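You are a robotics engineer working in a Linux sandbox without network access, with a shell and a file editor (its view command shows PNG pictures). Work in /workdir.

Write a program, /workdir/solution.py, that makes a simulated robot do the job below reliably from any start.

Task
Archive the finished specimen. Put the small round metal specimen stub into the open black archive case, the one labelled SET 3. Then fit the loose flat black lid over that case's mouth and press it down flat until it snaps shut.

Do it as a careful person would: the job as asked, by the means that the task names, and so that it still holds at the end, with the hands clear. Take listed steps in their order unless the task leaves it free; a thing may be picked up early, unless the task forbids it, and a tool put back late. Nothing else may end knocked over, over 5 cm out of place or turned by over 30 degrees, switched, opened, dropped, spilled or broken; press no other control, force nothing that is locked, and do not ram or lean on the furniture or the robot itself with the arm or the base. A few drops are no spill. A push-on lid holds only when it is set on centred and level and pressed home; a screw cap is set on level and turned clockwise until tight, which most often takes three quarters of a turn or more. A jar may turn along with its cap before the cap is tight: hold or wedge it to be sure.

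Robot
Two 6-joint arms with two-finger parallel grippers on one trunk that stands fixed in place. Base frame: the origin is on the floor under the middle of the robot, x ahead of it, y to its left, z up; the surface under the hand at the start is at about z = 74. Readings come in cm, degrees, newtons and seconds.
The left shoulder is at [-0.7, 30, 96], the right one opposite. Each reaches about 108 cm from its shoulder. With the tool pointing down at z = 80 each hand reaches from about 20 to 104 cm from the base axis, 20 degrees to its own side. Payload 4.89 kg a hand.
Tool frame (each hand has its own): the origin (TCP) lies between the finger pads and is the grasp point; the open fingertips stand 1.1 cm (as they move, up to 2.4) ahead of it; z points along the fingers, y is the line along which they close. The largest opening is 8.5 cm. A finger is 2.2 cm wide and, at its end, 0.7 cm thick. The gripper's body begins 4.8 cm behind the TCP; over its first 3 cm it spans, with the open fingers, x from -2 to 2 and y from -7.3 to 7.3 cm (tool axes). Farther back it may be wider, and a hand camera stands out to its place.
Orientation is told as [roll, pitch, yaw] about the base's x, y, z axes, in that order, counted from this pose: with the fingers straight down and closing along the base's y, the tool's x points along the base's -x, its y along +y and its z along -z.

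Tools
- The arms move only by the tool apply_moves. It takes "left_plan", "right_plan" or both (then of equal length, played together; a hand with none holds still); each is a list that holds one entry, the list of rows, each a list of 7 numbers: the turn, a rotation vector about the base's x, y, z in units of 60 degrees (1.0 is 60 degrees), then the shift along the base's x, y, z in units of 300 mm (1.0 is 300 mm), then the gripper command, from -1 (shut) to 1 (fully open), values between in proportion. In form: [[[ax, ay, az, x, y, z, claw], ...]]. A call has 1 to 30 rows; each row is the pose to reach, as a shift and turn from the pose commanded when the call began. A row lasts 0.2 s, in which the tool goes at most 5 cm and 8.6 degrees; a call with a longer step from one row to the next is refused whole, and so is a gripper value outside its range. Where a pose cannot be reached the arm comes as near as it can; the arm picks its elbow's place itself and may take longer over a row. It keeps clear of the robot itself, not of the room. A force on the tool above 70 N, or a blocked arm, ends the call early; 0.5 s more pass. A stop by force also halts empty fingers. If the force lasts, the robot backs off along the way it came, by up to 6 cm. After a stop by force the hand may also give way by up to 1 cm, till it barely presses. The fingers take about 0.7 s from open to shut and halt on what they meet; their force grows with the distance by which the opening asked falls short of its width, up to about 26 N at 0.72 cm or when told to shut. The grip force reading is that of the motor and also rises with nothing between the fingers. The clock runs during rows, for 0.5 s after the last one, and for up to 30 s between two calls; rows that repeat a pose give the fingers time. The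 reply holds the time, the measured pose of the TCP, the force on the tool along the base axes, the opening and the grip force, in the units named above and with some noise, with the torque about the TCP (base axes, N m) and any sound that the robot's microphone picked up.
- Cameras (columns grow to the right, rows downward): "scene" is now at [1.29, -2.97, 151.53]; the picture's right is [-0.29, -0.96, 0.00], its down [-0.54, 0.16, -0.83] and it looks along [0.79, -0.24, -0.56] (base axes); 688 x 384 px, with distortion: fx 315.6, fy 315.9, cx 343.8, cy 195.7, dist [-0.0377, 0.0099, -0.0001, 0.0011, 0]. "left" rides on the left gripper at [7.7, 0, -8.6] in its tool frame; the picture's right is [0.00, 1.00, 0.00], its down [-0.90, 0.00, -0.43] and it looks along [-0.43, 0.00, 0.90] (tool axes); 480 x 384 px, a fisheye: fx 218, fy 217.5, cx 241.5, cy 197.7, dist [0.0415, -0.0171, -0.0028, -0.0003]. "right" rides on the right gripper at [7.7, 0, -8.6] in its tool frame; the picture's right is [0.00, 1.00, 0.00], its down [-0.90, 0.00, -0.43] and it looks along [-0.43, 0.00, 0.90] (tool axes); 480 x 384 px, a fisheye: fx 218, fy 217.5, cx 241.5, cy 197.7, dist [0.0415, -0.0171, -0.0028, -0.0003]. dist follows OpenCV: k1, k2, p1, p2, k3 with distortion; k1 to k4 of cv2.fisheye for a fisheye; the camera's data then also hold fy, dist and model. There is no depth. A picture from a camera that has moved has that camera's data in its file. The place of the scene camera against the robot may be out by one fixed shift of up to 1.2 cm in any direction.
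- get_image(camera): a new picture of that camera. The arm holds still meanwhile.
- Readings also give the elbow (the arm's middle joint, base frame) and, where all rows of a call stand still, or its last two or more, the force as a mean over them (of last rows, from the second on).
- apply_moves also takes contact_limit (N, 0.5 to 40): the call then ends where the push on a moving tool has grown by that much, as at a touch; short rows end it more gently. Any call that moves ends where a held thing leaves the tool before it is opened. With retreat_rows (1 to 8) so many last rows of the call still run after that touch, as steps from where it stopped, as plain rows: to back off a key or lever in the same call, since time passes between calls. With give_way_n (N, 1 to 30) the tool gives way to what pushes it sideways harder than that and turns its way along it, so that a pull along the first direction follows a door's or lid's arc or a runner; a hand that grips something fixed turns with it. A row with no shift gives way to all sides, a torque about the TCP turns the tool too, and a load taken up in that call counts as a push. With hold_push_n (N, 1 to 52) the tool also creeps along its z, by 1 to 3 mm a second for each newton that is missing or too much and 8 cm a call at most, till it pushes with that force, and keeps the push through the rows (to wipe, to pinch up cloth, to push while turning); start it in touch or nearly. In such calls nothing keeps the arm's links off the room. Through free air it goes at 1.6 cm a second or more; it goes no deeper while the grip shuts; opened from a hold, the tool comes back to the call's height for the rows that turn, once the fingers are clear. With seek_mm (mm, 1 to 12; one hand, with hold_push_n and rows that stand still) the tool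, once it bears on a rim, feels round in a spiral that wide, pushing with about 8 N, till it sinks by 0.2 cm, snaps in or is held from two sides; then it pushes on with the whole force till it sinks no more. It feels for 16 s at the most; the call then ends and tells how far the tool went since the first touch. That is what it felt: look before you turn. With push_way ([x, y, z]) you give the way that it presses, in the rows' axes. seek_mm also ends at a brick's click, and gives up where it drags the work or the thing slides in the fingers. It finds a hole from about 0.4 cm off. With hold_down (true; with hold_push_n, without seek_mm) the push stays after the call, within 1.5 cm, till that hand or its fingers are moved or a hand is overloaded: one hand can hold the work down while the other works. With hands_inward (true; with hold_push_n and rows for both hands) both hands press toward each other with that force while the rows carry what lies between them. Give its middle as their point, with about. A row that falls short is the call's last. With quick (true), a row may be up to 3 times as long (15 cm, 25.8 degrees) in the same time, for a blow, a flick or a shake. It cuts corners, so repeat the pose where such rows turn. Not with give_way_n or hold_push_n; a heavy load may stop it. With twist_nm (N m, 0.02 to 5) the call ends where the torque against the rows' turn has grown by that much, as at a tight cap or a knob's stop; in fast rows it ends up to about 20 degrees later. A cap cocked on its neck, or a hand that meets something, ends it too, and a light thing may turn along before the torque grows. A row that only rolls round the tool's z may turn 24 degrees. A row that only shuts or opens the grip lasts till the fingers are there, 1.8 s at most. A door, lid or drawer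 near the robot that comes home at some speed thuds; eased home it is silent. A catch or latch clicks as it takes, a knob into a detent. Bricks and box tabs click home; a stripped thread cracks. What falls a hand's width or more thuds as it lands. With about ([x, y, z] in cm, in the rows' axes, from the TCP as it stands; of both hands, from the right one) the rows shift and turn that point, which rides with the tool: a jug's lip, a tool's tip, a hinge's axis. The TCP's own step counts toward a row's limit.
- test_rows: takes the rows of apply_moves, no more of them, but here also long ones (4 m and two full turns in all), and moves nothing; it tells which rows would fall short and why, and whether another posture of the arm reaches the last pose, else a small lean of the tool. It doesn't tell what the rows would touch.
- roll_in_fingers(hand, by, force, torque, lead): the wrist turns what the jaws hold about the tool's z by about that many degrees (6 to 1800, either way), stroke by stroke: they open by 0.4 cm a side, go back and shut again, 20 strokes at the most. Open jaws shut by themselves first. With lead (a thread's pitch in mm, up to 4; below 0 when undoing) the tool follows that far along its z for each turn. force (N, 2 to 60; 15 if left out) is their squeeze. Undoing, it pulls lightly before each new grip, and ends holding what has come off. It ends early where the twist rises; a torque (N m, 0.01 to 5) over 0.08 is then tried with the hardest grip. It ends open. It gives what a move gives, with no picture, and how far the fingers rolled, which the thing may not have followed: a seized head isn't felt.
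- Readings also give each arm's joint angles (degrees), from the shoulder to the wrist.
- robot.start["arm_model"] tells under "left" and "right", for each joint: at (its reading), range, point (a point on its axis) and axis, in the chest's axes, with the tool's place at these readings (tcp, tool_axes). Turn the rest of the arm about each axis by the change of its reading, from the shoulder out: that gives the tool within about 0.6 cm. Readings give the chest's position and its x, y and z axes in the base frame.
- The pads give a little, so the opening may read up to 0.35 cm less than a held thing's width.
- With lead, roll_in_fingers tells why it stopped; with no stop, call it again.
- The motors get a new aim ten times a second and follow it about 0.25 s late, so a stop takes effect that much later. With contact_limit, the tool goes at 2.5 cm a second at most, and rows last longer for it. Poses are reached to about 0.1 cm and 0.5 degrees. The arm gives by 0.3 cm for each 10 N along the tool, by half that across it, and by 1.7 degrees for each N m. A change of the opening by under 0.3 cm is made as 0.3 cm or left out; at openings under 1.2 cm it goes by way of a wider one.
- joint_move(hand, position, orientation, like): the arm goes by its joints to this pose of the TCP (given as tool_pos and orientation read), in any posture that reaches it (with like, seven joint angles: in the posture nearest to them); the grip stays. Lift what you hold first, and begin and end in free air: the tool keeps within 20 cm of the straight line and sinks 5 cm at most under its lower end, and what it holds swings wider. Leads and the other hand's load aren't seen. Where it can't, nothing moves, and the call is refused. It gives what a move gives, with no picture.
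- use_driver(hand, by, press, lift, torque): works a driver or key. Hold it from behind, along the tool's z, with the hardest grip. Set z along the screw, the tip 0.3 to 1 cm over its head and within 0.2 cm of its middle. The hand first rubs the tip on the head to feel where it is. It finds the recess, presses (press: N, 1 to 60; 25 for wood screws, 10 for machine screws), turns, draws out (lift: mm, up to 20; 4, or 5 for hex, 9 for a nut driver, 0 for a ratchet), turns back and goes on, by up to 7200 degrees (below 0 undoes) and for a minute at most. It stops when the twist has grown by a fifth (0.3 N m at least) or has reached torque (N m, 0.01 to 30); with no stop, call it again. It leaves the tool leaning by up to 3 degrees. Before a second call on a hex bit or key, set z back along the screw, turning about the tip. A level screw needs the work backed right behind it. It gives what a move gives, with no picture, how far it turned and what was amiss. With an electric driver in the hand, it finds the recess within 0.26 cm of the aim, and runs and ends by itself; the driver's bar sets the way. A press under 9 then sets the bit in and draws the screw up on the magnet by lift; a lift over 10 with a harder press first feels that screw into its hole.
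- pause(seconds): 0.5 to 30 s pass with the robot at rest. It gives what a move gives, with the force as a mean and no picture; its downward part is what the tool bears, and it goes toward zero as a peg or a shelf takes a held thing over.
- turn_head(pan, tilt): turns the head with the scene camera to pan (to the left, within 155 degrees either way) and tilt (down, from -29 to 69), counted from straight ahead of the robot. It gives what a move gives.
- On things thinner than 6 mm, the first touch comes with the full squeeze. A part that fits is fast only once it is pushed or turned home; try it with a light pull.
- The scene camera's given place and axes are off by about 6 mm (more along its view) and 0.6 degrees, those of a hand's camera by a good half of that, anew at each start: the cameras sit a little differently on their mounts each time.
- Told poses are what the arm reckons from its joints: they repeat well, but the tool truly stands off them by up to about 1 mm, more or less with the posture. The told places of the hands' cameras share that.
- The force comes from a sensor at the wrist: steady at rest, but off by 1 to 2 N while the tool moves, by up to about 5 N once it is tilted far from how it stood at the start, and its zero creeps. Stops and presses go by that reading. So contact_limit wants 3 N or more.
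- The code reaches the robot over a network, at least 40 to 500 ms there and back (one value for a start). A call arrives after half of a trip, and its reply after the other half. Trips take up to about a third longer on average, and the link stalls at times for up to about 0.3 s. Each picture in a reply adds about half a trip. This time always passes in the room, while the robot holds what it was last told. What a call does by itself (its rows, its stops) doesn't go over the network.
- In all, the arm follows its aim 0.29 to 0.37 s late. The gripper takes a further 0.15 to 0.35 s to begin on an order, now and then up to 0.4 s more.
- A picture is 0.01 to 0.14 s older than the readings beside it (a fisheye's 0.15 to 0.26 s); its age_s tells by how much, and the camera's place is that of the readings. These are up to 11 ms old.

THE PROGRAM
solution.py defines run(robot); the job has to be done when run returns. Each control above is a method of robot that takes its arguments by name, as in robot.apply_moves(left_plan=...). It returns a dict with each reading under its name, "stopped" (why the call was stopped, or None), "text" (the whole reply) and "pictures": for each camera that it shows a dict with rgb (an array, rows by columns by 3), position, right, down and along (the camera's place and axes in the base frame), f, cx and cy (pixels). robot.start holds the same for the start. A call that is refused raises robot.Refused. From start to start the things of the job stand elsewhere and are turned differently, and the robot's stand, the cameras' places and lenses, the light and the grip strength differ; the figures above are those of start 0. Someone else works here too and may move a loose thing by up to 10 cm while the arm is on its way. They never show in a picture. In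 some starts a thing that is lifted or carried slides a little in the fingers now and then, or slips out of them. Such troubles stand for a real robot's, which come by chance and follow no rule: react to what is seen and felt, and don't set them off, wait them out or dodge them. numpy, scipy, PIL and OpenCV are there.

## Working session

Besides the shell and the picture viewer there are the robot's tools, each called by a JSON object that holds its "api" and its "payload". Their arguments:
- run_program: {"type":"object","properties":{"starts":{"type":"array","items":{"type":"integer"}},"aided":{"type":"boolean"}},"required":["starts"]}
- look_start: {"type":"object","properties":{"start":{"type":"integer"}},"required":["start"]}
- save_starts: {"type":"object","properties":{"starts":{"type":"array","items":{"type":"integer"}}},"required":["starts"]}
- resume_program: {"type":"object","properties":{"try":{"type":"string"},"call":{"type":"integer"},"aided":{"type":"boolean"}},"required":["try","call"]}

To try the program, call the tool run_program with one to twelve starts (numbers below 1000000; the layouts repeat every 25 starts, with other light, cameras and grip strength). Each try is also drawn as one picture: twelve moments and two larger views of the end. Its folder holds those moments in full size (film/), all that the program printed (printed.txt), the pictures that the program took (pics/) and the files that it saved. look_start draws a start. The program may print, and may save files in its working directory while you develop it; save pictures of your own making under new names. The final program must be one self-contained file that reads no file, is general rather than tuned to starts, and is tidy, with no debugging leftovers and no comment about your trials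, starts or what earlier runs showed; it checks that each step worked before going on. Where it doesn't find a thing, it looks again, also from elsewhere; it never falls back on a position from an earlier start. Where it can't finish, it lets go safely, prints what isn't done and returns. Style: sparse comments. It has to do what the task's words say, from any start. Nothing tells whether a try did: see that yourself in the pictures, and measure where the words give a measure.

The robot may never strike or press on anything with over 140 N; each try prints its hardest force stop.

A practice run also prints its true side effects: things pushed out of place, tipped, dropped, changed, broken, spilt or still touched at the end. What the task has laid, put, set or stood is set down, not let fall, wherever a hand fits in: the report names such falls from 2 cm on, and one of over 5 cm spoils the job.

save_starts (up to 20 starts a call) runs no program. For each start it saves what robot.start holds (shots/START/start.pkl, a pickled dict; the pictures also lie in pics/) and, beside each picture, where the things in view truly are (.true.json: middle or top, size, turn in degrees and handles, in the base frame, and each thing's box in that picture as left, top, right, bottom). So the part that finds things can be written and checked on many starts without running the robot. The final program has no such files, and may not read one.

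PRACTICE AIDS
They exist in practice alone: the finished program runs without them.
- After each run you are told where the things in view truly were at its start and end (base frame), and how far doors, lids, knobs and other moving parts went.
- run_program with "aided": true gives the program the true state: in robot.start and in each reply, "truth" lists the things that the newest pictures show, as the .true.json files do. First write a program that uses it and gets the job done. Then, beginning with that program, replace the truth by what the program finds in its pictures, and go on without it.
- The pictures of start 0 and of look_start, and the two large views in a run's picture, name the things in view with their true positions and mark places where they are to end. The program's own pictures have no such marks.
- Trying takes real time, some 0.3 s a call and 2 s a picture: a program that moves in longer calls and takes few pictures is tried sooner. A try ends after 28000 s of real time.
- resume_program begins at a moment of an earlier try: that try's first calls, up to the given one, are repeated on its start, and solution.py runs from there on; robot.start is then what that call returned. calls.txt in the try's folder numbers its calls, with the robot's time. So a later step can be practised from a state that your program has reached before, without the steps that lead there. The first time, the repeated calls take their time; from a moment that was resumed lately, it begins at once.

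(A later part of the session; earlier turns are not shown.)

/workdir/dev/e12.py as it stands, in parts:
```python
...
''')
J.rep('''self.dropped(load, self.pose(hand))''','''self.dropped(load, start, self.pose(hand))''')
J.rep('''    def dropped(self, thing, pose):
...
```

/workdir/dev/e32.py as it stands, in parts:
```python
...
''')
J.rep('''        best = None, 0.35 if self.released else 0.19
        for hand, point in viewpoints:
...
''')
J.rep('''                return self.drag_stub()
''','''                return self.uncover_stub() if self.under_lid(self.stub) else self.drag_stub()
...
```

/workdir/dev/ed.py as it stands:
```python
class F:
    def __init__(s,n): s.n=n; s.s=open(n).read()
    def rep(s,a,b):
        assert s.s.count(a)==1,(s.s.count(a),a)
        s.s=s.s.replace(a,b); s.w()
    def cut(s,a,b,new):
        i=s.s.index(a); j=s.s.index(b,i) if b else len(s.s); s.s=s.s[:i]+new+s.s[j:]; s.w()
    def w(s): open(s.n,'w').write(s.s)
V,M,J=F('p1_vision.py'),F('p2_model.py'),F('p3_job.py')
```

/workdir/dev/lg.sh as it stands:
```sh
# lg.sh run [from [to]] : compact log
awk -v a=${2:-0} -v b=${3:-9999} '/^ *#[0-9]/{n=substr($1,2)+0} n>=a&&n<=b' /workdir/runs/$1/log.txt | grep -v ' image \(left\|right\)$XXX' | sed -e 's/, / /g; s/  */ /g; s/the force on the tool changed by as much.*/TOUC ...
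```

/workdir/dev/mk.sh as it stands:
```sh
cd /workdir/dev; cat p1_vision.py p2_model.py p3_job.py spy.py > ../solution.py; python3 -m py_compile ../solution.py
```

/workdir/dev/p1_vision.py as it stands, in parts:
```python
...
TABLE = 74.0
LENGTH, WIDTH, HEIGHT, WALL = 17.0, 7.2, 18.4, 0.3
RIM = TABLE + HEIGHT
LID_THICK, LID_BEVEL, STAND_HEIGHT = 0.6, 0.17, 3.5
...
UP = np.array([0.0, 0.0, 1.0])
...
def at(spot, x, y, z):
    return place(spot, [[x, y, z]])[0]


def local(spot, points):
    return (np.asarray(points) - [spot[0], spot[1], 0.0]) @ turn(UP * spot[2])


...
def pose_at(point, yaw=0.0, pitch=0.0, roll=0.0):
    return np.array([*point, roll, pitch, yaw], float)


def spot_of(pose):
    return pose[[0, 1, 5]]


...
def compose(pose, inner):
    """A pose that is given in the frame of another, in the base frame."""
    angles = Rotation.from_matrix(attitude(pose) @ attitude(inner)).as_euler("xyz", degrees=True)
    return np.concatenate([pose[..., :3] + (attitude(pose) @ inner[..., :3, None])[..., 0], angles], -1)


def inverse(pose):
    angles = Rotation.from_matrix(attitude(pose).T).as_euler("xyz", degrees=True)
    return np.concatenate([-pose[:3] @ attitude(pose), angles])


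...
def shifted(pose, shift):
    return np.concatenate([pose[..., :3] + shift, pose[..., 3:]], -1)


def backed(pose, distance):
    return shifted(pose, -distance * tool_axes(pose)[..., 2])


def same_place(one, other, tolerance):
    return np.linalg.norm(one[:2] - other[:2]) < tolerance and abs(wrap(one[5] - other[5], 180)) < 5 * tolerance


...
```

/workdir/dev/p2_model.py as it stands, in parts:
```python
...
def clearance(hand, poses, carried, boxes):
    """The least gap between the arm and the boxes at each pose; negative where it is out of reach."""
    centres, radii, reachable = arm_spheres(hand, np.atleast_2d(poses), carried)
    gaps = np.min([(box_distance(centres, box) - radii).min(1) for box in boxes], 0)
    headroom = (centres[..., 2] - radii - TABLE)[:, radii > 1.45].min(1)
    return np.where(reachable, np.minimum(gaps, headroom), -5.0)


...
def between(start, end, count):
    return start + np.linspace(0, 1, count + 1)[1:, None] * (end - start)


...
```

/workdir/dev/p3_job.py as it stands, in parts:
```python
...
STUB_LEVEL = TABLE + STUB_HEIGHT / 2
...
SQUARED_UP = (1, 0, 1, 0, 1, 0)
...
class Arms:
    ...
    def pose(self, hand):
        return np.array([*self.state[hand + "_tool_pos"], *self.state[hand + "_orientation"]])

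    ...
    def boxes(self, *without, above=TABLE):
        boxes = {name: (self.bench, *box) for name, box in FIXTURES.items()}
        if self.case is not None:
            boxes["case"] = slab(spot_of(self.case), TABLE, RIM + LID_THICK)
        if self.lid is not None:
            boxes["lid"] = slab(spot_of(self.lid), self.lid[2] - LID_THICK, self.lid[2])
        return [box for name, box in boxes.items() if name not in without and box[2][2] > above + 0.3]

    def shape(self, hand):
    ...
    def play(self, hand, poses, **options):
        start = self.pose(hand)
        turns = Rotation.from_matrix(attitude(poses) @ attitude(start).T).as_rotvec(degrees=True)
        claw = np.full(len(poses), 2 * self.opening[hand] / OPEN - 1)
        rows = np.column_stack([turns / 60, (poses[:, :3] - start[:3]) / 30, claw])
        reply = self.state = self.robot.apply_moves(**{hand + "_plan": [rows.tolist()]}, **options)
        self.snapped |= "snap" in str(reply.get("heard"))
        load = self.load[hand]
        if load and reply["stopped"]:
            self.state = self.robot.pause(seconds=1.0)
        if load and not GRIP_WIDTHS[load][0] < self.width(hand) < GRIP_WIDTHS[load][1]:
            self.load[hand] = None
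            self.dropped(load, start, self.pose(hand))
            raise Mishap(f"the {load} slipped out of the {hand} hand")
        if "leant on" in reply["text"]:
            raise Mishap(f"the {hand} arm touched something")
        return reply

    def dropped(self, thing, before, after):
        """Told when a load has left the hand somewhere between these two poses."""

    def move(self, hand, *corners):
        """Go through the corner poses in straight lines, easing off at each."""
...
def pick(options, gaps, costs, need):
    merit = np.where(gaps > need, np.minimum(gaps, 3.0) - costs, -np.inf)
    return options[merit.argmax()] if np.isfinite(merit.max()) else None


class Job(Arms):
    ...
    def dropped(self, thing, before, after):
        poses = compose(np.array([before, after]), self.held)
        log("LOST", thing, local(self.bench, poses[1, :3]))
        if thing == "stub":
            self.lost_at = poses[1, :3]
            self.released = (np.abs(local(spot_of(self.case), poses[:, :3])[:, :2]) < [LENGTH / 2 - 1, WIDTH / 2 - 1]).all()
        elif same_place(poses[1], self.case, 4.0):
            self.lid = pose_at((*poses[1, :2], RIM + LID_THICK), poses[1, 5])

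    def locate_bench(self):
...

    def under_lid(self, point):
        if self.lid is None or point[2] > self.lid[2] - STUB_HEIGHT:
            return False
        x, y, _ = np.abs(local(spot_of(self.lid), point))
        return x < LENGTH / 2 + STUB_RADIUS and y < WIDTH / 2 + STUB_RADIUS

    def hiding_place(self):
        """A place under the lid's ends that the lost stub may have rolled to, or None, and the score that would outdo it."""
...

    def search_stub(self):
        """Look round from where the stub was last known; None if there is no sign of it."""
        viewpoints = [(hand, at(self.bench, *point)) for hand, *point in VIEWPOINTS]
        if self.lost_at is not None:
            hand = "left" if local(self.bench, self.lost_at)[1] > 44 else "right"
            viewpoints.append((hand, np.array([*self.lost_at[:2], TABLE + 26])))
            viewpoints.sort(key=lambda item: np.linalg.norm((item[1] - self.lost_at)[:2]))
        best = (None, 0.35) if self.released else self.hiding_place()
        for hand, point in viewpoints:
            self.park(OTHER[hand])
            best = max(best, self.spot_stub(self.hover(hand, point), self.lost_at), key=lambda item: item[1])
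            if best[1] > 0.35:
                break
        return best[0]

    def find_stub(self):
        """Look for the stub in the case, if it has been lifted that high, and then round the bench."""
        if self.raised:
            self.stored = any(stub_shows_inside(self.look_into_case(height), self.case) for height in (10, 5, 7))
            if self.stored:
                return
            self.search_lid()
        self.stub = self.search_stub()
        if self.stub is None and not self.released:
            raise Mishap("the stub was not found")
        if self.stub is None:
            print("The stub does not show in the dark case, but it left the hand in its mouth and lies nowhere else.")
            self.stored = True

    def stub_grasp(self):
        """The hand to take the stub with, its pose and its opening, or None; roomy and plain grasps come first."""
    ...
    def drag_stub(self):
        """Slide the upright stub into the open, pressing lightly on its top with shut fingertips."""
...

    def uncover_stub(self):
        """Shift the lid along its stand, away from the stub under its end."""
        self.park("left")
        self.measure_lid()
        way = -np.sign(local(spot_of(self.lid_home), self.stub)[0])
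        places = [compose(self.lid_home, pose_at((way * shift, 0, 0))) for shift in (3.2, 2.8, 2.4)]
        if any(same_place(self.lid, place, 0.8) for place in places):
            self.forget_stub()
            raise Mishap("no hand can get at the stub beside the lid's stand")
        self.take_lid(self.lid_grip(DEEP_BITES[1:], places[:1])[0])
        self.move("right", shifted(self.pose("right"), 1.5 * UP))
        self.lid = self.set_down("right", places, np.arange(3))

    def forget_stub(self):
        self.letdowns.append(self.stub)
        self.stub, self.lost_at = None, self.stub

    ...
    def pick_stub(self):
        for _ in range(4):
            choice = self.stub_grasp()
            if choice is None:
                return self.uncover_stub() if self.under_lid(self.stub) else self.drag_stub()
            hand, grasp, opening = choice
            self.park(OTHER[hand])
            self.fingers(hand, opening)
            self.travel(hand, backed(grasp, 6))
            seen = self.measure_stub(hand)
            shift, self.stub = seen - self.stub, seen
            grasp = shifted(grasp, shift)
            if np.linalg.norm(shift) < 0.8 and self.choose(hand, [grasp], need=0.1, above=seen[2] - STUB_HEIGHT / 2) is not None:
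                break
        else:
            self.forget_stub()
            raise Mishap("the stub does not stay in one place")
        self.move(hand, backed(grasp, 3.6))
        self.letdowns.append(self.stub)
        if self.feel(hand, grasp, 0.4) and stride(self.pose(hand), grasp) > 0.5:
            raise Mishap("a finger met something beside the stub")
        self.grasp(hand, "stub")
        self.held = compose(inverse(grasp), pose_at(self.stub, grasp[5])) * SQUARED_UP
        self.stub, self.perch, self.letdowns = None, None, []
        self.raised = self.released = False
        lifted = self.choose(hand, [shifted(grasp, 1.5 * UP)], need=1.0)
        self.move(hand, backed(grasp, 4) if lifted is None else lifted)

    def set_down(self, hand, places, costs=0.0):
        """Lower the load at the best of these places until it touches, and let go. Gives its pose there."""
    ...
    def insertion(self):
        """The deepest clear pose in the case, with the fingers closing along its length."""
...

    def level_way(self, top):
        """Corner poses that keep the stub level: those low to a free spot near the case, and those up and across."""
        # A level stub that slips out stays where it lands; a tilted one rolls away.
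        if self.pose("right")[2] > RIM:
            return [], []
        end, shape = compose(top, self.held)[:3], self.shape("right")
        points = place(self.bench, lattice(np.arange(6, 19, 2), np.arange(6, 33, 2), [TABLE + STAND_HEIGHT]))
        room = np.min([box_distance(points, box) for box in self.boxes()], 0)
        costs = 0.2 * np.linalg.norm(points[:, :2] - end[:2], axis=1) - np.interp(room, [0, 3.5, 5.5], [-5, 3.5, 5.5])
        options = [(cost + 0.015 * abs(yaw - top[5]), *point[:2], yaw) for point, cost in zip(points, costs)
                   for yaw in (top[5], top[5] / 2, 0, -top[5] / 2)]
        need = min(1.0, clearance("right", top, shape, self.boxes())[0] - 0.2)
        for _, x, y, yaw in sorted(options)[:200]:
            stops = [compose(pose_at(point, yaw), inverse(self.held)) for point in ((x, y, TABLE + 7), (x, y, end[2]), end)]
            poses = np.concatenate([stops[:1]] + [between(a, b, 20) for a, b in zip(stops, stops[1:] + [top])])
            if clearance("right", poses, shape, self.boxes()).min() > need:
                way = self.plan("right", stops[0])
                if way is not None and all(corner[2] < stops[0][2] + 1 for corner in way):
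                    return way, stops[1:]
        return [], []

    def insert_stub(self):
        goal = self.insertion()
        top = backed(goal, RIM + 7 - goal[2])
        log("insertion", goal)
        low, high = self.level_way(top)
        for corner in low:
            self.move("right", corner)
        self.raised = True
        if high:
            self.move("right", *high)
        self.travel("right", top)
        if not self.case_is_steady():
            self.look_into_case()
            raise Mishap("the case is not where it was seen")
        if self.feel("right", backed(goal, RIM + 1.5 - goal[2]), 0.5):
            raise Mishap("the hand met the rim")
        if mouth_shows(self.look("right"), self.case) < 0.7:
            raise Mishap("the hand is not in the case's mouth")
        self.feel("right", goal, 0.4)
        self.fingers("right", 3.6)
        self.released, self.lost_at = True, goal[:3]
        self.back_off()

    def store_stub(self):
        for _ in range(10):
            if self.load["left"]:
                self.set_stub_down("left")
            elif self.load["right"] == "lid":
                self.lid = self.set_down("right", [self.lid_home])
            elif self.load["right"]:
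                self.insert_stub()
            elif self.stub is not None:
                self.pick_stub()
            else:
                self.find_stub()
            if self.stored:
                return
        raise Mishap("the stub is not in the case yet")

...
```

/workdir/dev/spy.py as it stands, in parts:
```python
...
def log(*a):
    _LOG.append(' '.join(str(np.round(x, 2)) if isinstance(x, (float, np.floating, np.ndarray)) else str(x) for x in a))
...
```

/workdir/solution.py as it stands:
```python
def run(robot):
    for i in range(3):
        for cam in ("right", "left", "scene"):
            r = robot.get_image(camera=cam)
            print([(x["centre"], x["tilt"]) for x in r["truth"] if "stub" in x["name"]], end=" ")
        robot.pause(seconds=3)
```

```bash
cd /workdir/dev; grep -n "STUB_LEAN" e*.py p3_0*.txt | cut -c1-260; python3 sm.py 038; python3 sm.py 040; python3 - <<'E'
import pickle,numpy as np
L=pickle.load(open('layouts.pkl','rb'))
print(type(L), len(L))
it=L.items() if isinstance(L,dict) else enumerate(L)
for k,v in it: print(k, v)
E
```

```text
e11.py:117:            costs = np.abs(options - [0, STUB_LEAN[hand]]) @ [0.003, 0.03] + 0.2 * np.maximum(-30 - options[:, 1], 0)
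e21.py:80:            costs = np.abs(options - [0, STUB_LEAN[hand], 0, 0]) @ [0.003, 0.035, 0.06, 0.8] + (not cramped) * 0.2 * np.maximum(-30 - lean, 0)
e27.py:53:            costs = np.abs(options - [0, STUB_LEAN[hand], 0, 0]) @ [0.003, 0.035, 0.06, 0.8]
p3_024.txt:5:STUB_LEAN = {"left": 0, "right": -20}
p3_024.txt:284:            costs.append(0.03 * abs(pitch - STUB_LEAN[hand]) + 0.003 * abs(yaw))
p3_029.txt:5:STUB_LEAN = {"left": 0, "right": -20}
p3_029.txt:290:            costs.append(0.03 * abs(pitch - STUB_LEAN[hand]) + 0.003 * abs(yaw))
p3_031.txt:5:STUB_LEAN = {"left": 0, "right": -20}
p3_031.txt:306:            costs = np.abs(options - [0, STUB_LEAN[hand]]) @ [0.003, 0.03] + 0.2 * np.maximum(-30 - options[:, 1], 0)
038_start100 SLIP#39 r 8.9s 36cm stub [13.47 11.79 80.99]; seat [ 0.06 0. 0.74 0. -0.2 -0.27]; seat [ 0.01 -0.07 0.15 -0. -0. 0.13]; snap 34.1
038_start101 seat [ 0.02 0.02 0.04 -0.3 0.1 0.05]; seat [ 0.05 -0.02 0.17 0.1 0.2 0.05]; snap 34.7
038_start102 !the left hand missed the stub; seat [ 0.02 -0.04 0.02 0. -0.1 0.12]; seat [ 0.03 -0.01 0.13 -0.1 0. 0.02]; snap 34.7
038_start103 seat [ 0.07 0.01 -0. 0.4 -0. -0.02]; seat [-0. 0.03 0.12 0. 0. -0.02]; snap 34.8
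038_start104 SLIP#47 r 21.3s 68cm stub [22.34 5.59 85.27]; seat [ 0.03 0.05 0.69 0. -0.3 -0.23]; seat [-0. -0.01 0.16 0.2 0.1 -0.23]; snap 34.6
038_start105 !the left hand missed the stub; seat [ 0.02 -0. 0.01 -0.1 0. 0.05]; seat [-0.02 -0. 0.13 0.1 0.2 -0.35]; snap 20.0
040_start106 !the left hand missed the stub; seat [-0.02 0.02 0.03 0. 0.1 -0.41]; seat [-0.04 -0.03 0.15 -0.1 -0.3 0.19]; snap 33.8
040_start107 SLIP#27 l 6.2s 32cm stub [ 7.95 44.99 76.38]; SLIP#42 r 6.7s 16cm stub [ 8.01 32.81 81.02]; seat [-0.01 0.04 0.01 0. 0. 0.21]; seat [ 0. 0.06 0.16 -0.1 -0.2 0.31]; snap 19.9
040_start108 seat [-0.03 -0.04 0.04 -0.1 -0. 0.02]; seat [-0.01 0.02 0.16 -0.1 0.1 0.02]; snap 34.5
040_start109 seat [-0.04 -0. 0.01 0. -0.1 -0. ]; seat [ 0.03 -0.02 0.14 0. 0.1 -0. ]; snap 20.6
040_start110 seat [-0.01 0.02 1.08 -0.1 0. 0. ]; !the right hand missed the lid; !the hand has no room to take the lid; !the lid is not where it was seen; !the hand has no room to take the lid; !the lid is not where it was seen; !the hand has no room to take the lid; !the hand has no room to take the lid; !the lid is not where it was seen
040_start111 seat [ 0.04 0.04 -0.01 -0. 0. -0.41]; seat [-0.03 0.02 0.17 -0.3 0.1 -0.21]; snap 34.9
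040_start112 seat [ 0.04 -0. 0.01 -0. 0.1 0.06]; seat [0.07 0.03 0.16 0.2 0. 0.06]; snap 33.9
040_start113 seat [ 0.06 -0.04 0.04 0.1 0.1 0.02]; seat [ 0.02 0. 0.15 -0.2 -0. 0.12]; snap 18.9
040_start114 seat [ 0.03 0.05 -0.02 -0.1 -0.1 -0.04]; seat [ 0.03 -0.01 0.12 0. -0.2 -0.04]; snap 33.2
040_start115 SLIP#26 l 4.9s 39cm stub [ 9.12 45.92 76.47]; SLIP#40 r 4.4s 14cm stub [ 5.32 45.36 81.03]; SLIP#53 r 4.5s 21cm stub [ 8.43 28.06 80.91]; !no hand can get at the stub; !no hand can get at the stub; !the stub is not where it was seen; !the right arm did not get where it was sent; !the right arm did not get where it was sent; !the right arm did not get where it was sent; !the right arm did not get where it was sent; !the right arm did not get where it was sent; !the right arm did not get where it was sent; !the right arm did not get where it was sent; !the right arm did not get where it was sent; !the right arm did not get where it was sent; !the right arm did not get where it was sent; !the right arm did not get where it was sent; !the right arm did not get where it was sent; !the right arm did not get where it was sent
<class 'dict'> 25
0 (array([ 44., -27.,   0.]), array([ 75. , -17.4,  92.4,   0. ,   0. ,   0. ]), array([84.7, 21.2, 74.9]))
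1 (array([ 44., -32.,   0.]), array([ 73. , -26.3,  92.4,   0. ,   0. ,  -6. ]), array([76.8, 12.2, 74.9]))
2 (array([ 54., -32.,   0.]), array([ 77.8, -25.1,  92.4,   0. ,   0. ,  -9. ]), array([95.6, 33.3, 74.9]))
3 (array([ 49., -32.,   0.]), array([ 59.1, -26.9,  92.4,   0. ,   0. ,  33. ]), array([84.8, 41.4, 74.9]))
4 (array([ 44., -27.,   0.]), array([ 66.5, -21.8,  92.4,   0. ,   0. ,  24. ]), array([78.7, 32.9, 74.9]))
5 (array([ 49., -27.,   0.]), array([ 82.4, -24.1,  92.4,   0. ,   0. ,  -6. ]), array([67.7, 17.4, 74.9]))
6 (array([ 54., -27.,   0.]), array([ 85. , -17.4,  92.4,   0. ,   0. ,   0. ]), array([89.7, 40. , 74.9]))
7 (array([ 49., -32.,   0.]), array([ 67.2, -27. ,  92.4,   0. ,   0. , -29. ]), array([87.8, 14.5, 74.9]))
8 (array([ 44., -37.,   0.]), array([ 66. , -33.9,  92.4,   0. ,   0. ,  11. ]), array([84.5,  7.2, 74.9]))
9 (array([ 54., -32.,   0.]), array([ 72.5, -27.7,  92.4,   0. ,   0. , -22. ]), array([85.7, 44.1, 74.9]))
10 (array([ 54., -37.,   0.]), array([ 79.4, -34.6,  92.4,   0. ,   0. ,  -2. ]), array([74.6,  8.6, 74.9]))
11 (array([ 49., -27.,   0.]), array([ 80. , -17.4,  92.4,   0. ,   0. ,   0. ]), array([57.6, 19.4, 74.9]))
12 (array([ 49., -37.,   0.]), array([ 63.2, -31.7,  92.4,   0. ,   0. ,  -5. ]), array([80.2, 21.1, 74.9]))
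13 (array([ 44., -32.,   0.]), array([ 54. , -25.2,  92.4,   0. ,   0. , -16. ]), array([86.3, 38.3, 74.9]))
14 (array([ 54., -32.,   0.]), array([ 78.8, -27.2,  92.4,   0. ,   0. ,  -7. ]), array([82.8, 33.1, 74.9]))
15 (array([ 44., -37.,   0.]), array([ 51.1, -32.5,  92.4,   0. ,   0. ,  10. ]), array([81.9, 33.1, 74.9]))
16 (array([ 44., -37.,   0.]), array([ 54.5, -28.2,  92.4,   0. ,   0. , -26. ]), array([74.5, 22.2, 74.9]))
17 (array([ 44., -32.,   0.]), array([ 65.6, -24.5,  92.4,   0. ,   0. ,   2. ]), array([80.7, 41. , 74.9]))
18 (array([ 49., -27.,   0.]), array([ 66.9, -21.4,  92.4,   0. ,   0. , -29. ]), array([86.1, 20. , 74.9]))
19 (array([ 49., -37.,   0.]), array([ 56.8, -28.5,  92.4,   0. ,   0. ,  13. ]), array([89.3, 14.5, 74.9]))
20 (array([ 49., -27.,   0.]), array([ 58.4, -19.7,  92.4,   0. ,   0. ,  40. ]), array([86. , 41.6, 74.9]))
21 (array([ 44., -32.,   0.]), array([ 63.1, -27.3,  92.4,   0. ,   0. ,  -7. ]), array([75. , 33. , 74.9]))
22 (array([ 49., -32.,   0.]), array([ 80. , -22.4,  92.4,   0. ,   0. ,   0. ]), array([59.8, 13. , 74.9]))
23 (array([ 54., -27.,   0.]), array([ 68.2, -20.8,  92.4,   0. ,   0. ,  73. ]), array([84.2, 47.4, 74.9]))
24 (array([ 49., -32.,   0.]), array([ 60.6, -23.4,  92.4,   0. ,   0. ,  33. ]), array([82.2, 43.7, 74.9]))
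```

```bash
cd /workdir/dev; cp p3_job.py p3_047.txt; cat > e33.py <<'E'
from ed import *
J.cut("    def under_lid(self, point):", "    def search_stub(self):", "")
J.rep("best = (None, 0.35) if self.released else self.hiding_place()", "best = None, 0.35 if self.released else 0.19")
J.cut("    def uncover_stub(self):", "    def forget_stub(self):", "")
J.rep("return self.uncover_stub() if self.under_lid(self.stub) else self.drag_stub()", "return self.drag_stub()")
J.rep('''            elif self.load["right"] == "lid":
                self.lid = self.set_down("right", [self.lid_home])
''', '')
J.rep('''    def level_way(self, top):''', '''    def skim(self):
        """Carry the stub just above the bench as far as the lid's stand, if the way is free."""
        start = self.pose("right")
        stub = compose(start, self.held)[:3]
        goals = [shifted(start, at(self.bench, x, 30.5, stub[2]) - stub) for x in (8, 7, 6)]
        gaps = [clearance("right", between(start, goal, 20), self.shape("right"), self.boxes()).min() for goal in goals]
        goal = pick(goals, np.minimum(gaps, 1.5), 0.2 * np.arange(3), 0.8)
        log("skim", gaps)
        if goal is not None and local(self.bench, stub)[1] > 34:
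            self.move("right", goal)

    def level_way(self, top):''')
J.rep('''        low, high = self.level_way(top)
''', '''        self.skim()
        low, high = self.level_way(top)
''')
J.rep("(x, y, TABLE + 7)", "(x, y, TABLE + 6.5)")
E
python3 e33.py; sh mk.sh; grep -n "spot stub\|insertion" -A6 /workdir/runs/040_start112/log.txt | cut -c1-150 | tail -40; sh lg.sh 040_start112 24 48
```

```text
24:spot stub [80.12 21.6  74.9 ] 0.92
25-bench [ 49.04 -36.94  -0.53] lid [ 59.24 -15.03  78.1    0.     0.    -0.53]
26-   #19 t49.6  r [61.1, -31.02, 115.99] [-0.2, 0.3, -0.9] w8.52 g0.1 F[0.0, 0.8, -0.4]   
27-   #20 t51.7  l [76.19, 21.31, 112.97] [-0.1, -0.1, -1.0] w5.24 g0.0 F[-0.1, 0.0, 0.0]   
28-   #21 t55.2  l [80.12, 21.62, 82.5] [0.0, 0.2, -0.1] w5.24 g0.1 F[0.1, 0.1, 0.5]   
29-   #22 image left
30-ring [80.16 21.19 74.9 ] [-0.38 -0.14  0.84]
--
50:insertion [ 63.32 -31.65  85.     0.     0.   -95.29]
51-   #41 t100.7  r [57.36, -8.99, 82.87] [0.0, -19.9, 0.3] w2.44 g42.9 F[-0.1, 0.6, 0.3]   
52-   #42 t106.0  r [63.2, -22.59, 82.83] [0.1, -20.0, -95.4] w2.44 g42.5 F[-0.1, 0.7, -0.5]   
53-   #43 t109.6  r [63.36, -31.01, 99.37] [0.1, -20.4, -95.4] w2.44 g42.9 F[0.1, 0.6, 0.2]   
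54-   #44 t111.8  r [63.3, -31.62, 99.46] [0.0, 0.1, -95.4] w2.44 g42.7 F[0.0, 0.4, 0.0]   
55-   #45 image right
56-case check [ 63.28 -31.79  92.4   -0.    -0.    -5.48]
 #24 t60.3 l [80.19 21.18 76.55] [0.0 -0.2 -0.1] w5.24 g0.0 F[0.3 0.4 0.9] CL 
 #25 t62.5 l [80.19 21.18 76.55] [0.0 -0.2 -0.1] w2.48 g42.6 F[0.1 0.1 1.0] 
 #26 t63.8 l [80.1 21.18 78.05] [0.0 0.3 -0.1] w2.48 g43.4 F[0.4 -0.1 -0.5] 
 #27 t66.4 l [63.54 14.96 77.99] [0.0 0.0 -0.1] w2.48 g42.2 F[0.5 -0.2 0.2] 
 #28 t68.4 l [55.43 7.96 78.02] [0.0 0.0 -0.1] w2.48 g42.5 F[0.7 0.7 -0.1] 
 #29 t71.9 l [55.52 7.99 76.56] [0.0 0.0 -0.1] w2.48 g42.5 F[0.0 -0.4 1.5] CL row 13  TOUCH
 #30 t73.9 pause r [61.11 -31.0 116.04] [-0.2 0.3 -0.9] w8.52 g0.1 F[-0.2 0.3 -0.1] ['seconds'] 
 #31 t75.9 l [55.52 7.99 76.56] [0.0 0.0 0.4] w4.52 g0.1 F[0.5 0.0 0.8] 
 #32 t77.6 l [55.53 7.97 82.57] [0.0 0.0 0.4] w4.52 g0.1 F[0.2 0.1 -0.3] 
 #33 t82.1 l [61.65 35.0 113.96] [0.1 -0.1 -0.6] w4.52 g0.0 F[0.2 0.2 -0.1] 
 #34 t84.0 r [61.11 -31.0 116.04] [-0.2 0.3 -0.9] w5.24 g0.0 F[-0.1 0.5 -0.2] 
 #35 t89.1 r [52.96 8.01 82.4] [-0.1 -20.0 -0.2] w5.24 g0.1 F[-0.7 0.4 -0.1] 
 #36 image right
ring [55.59 7.92 74.9 ] [-0.18 -0.07 0.08]
 #37 t91.1 r [53.95 7.91 80.11] [0.0 -20.0 0.3] w5.24 g0.1 F[-0.7 0.2 0.0] 
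 #38 t94.0 r [55.06 7.94 76.77] [-0.1 -19.9 -0.2] w5.24 g0.1 F[-0.5 0.0 0.6] CL 
 #39 t95.9 r [55.05 7.94 76.77] [0.0 -19.9 -0.2] w2.44 g42.4 F[-0.7 0.0 0.6] 
 #40 t97.3 r [55.14 7.86 78.25] [0.0 -19.9 0.3] w2.44 g42.8 F[-0.2 0.2 0.2] 
insertion [ 63.32 -31.65 85. 0. 0. -95.29]
 #41 t100.7 r [57.36 -8.99 82.87] [0.0 -19.9 0.3] w2.44 g42.9 F[-0.1 0.6 0.3] 
 #42 t106.0 r [63.2 -22.59 82.83] [0.1 -20.0 -95.4] w2.44 g42.5 F[-0.1 0.7 -0.5] 
 #43 t109.6 r [63.36 -31.01 99.37] [0.1 -20.4 -95.4] w2.44 g42.9 F[0.1 0.6 0.2] 
 #44 t111.8 r [63.3 -31.62 99.46] [0.0 0.1 -95.4] w2.44 g42.7 F[0.0 0.4 0.0] 
 #45 image right
case check [ 63.28 -31.79 92.4 -0. -0. -5.48]
 #46 t115.8 r [63.33 -31.67 93.83] [-0.1 0.1 -95.4] w2.44 g43.5 F[0.1 0.3 0.1] CL 
 #47 image right
 #48 t121.8 r [63.3 -31.65 85.04] [-0.1 0.1 -94.8] w2.44 g43.0 F[0.0 0.4 0.1] CL 
```

```bash
cd /workdir/dev; cat > e34.py <<'E'
from ed import *
J.rep('''        options = [(cost + 0.015 * abs(yaw - top[5]), *point[:2], yaw) for point, cost in zip(points, costs)
                   for yaw in (top[5], top[5] / 2, 0, -top[5] / 2)]
''','''        options = [(cost + 0.015 * abs(yaw - self.pose("right")[5]), *point[:2], yaw) for point, cost in zip(points, costs)
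                   for yaw in (top[5], top[5] / 2, 0, -top[5] / 2)]
''')
J.rep('''        poses = compose(np.array([before, after]), self.held)
        log("LOST", thing, local(self.bench, poses[1, :3]))
        if thing == "stub":
            self.lost_at = poses[1, :3]
            self.released = (np.abs(local(spot_of(self.case), poses[:, :3])[:, :2]) < [LENGTH / 2 - 1, WIDTH / 2 - 1]).all()
        elif same_place(poses[1], self.case, 4.0):
            self.lid = pose_at((*poses[1, :2], RIM + LID_THICK), poses[1, 5])
''','''        pose = compose(hand_pose, self.held)
        log("LOST", thing, local(self.bench, pose[:3]))
        if thing == "stub":
            self.lost_at = pose[:3]
            self.released = (np.abs(local(spot_of(self.case), pose[:3])[:2]) < [LENGTH / 2 - 1, WIDTH / 2 - 1]).all()
        elif same_place(pose, self.case, 4.0):
            self.lid = pose_at((*pose[:2], RIM + LID_THICK), pose[5])
''')
J.rep('''    def dropped(self, thing, before, after):
        """Told when a load has left the hand somewhere between these two poses."""''','''    def dropped(self, thing, hand_pose):
        """Told when a load has left the hand, with the pose where the hand stopped."""''')
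J.rep("    def dropped(self, thing, before, after):","    def dropped(self, thing, hand_pose):")
J.rep("self.dropped(load, start, self.pose(hand))","self.dropped(load, self.pose(hand))")
J.rep("but it left the hand in its mouth and","but it left the hand at its mouth and")
E
python3 e34.py; sh mk.sh; cat > t50.py <<'E'
import pickle,sys,time,numpy as np
src=''.join(open(f).read() for f in ('p1_vision.py','p2_model.py','p3_job.py'))
exec(src)
np.set_printoptions(precision=1,suppress=True,linewidth=200)
def log(*a): pass
class R: start={}
L=pickle.load(open('layouts.pkl','rb'))
for k,(bench,case,stub) in L.items():
    j=Job(R()); j.bench=bench; j.case=case; j.lid=pose_at(at(bench,10,22,78.1))
    j.stub=at(bench,6,45,STUB_LEVEL)
    def setp(p,w=2.44): j.state={'right_tool_pos':p[:3],'right_orientation':p[3:],'right_width':w}
    setp(pose_at(at(bench,12,6,116)),5.2)
    hand,grasp,op=j.stub_grasp()
    j.held=compose(inverse(grasp),pose_at(j.stub,grasp[5]))*SQUARED_UP
    setp(shifted(grasp,1.5*UP)); j.load['right']='stub'
    moves=[]
    def mv(h,*c): moves.append(c); setp(c[-1])
    j.move=mv
    t=time.time(); goal=j.insertion(); top=backed(goal,RIM+7-goal[2]); j.skim(); low,high=j.level_way(top)
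    f=lambda p:np.append(local(bench,compose(p,j.held)[:3]),p[4:]).round(0).astype(int).tolist()
    print(k,[f(m[0]) for m in moves],[f(p) for p in low],[f(p) for p in high][1:],f(top)[3:],round(time.time()-t,1))
E
python3 t50.py
```

```text
0 [[8, 30, 76, -20, 0]] [[8, 28, 80, -20, 0], [16, 10, 80, -20, 0]] [[29, 11, 97, -20, 0]] [-12, -90] 1.0
1 [[8, 30, 76, -20, 0]] [[8, 28, 80, -20, 0], [14, 6, 80, -20, 0]] [[28, 6, 97, -20, 0]] [4, 84] 1.1
2 [[8, 30, 76, -20, 0]] [[8, 28, 80, -20, 0], [10, 10, 80, -20, 0]] [[24, 7, 97, -20, 0]] [0, 81] 1.0
3 [[8, 30, 76, -20, 0]] [[8, 28, 80, -20, 0], [6, 14, 80, -20, 0]] [[10, 5, 97, -20, 0]] [0, -57] 1.0
4 [[8, 30, 76, -20, 0]] [[8, 28, 80, -20, 0], [14, 12, 80, -20, 0]] [[22, 5, 97, -20, 0]] [0, -66] 1.0
5 [[8, 30, 76, -20, 0]] [[8, 28, 80, -20, 0], [18, 6, 80, -20, 0]] [[31, 4, 97, -20, 0]] [-8, -96] 1.0
6 [[8, 30, 76, -20, 0]] [[8, 28, 80, -20, 0], [16, 10, 80, -20, 0]] [[29, 9, 97, -20, 0]] [8, -90] 1.0
7 [[8, 30, 76, -20, 0]] [[8, 28, 80, -20, 0], [6, 12, 80, -20, 0]] [[18, 5, 97, -20, 0]] [0, 61] 1.0
8 [[8, 30, 76, -20, 0]] [[8, 28, 80, -20, 0], [12, 12, 80, -20, 0]] [[22, 3, 97, -20, 0]] [0, -79] 1.0
9 [[8, 30, 76, -20, 0]] [[8, 28, 80, -20, 0], [6, 12, 80, -20, 0]] [[18, 4, 97, -20, 0]] [0, 68] 1.0
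10 [[8, 30, 76, -20, 0]] [[8, 28, 80, -20, 0], [16, 12, 80, -20, 0]] [[24, 3, 97, -20, 0]] [0, -92] 1.0
11 [[8, 30, 76, -20, 0]] [[8, 28, 80, -20, 0], [16, 10, 80, -20, 0]] [[29, 11, 97, -20, 0]] [-12, -90] 1.0
12 [[8, 30, 76, -20, 0]] [[8, 28, 80, -20, 0], [14, 14, 80, -20, -48]] [[14, 5, 97, -20, -48]] [0, -95] 1.0
13 [] [[8, 28, 80, -20, 0], [14, 14, 80, -20, -106]] [[10, 7, 97, -20, -106]] [0, -106] 1.3
14 [[8, 30, 76, -20, 0]] [[8, 28, 80, -20, 0], [10, 6, 80, -20, 0]] [[24, 5, 97, -20, 0]] [0, 83] 1.0
15 [[8, 30, 76, -20, 0]] [[8, 28, 80, -20, 0], [8, 14, 80, -20, -40]] [[7, 5, 97, -20, -40]] [0, -80] 1.0
16 [[6, 30, 76, -20, 0]] [[6, 32, 80, -20, 0]] [[11, 9, 97, -20, 0]] [0, -116] 0.9
17 [[8, 30, 76, -20, 0]] [[8, 28, 80, -20, 0], [8, 6, 80, -20, 0]] [[22, 7, 97, -20, 0]] [0, 92] 1.0
18 [[8, 30, 76, -20, 0]] [[8, 28, 80, -20, 0], [6, 12, 80, -20, 0]] [[18, 5, 97, -20, 0]] [0, 61] 1.0
19 [] [[6, 32, 80, -20, 0]] [[8, 9, 97, -20, 0]] [0, -77] 0.9
20 [[8, 30, 76, -20, 0]] [[8, 28, 80, -20, 0], [6, 14, 80, -20, -25]] [[9, 7, 97, -20, -25]] [0, -50] 1.0
21 [[8, 30, 76, -20, 0]] [[8, 28, 80, -20, 0], [6, 12, 80, -20, 0]] [[19, 5, 97, -20, 0]] [0, 83] 1.0
22 [[8, 30, 76, -20, 0]] [[8, 28, 80, -20, 0], [16, 8, 80, -20, 0]] [[30, 9, 97, -20, 0]] [8, -90] 1.1
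23 [[8, 30, 76, -20, 0]] [[8, 28, 80, -20, 0], [6, 10, 80, -20, 0]] [[14, 6, 97, -20, 0]] [0, -17] 1.0
24 [[8, 30, 76, -20, 0]] [[8, 28, 80, -20, -29], [6, 14, 80, -20, -29]] [[11, 9, 97, -20, -29]] [0, -57] 1.0
```

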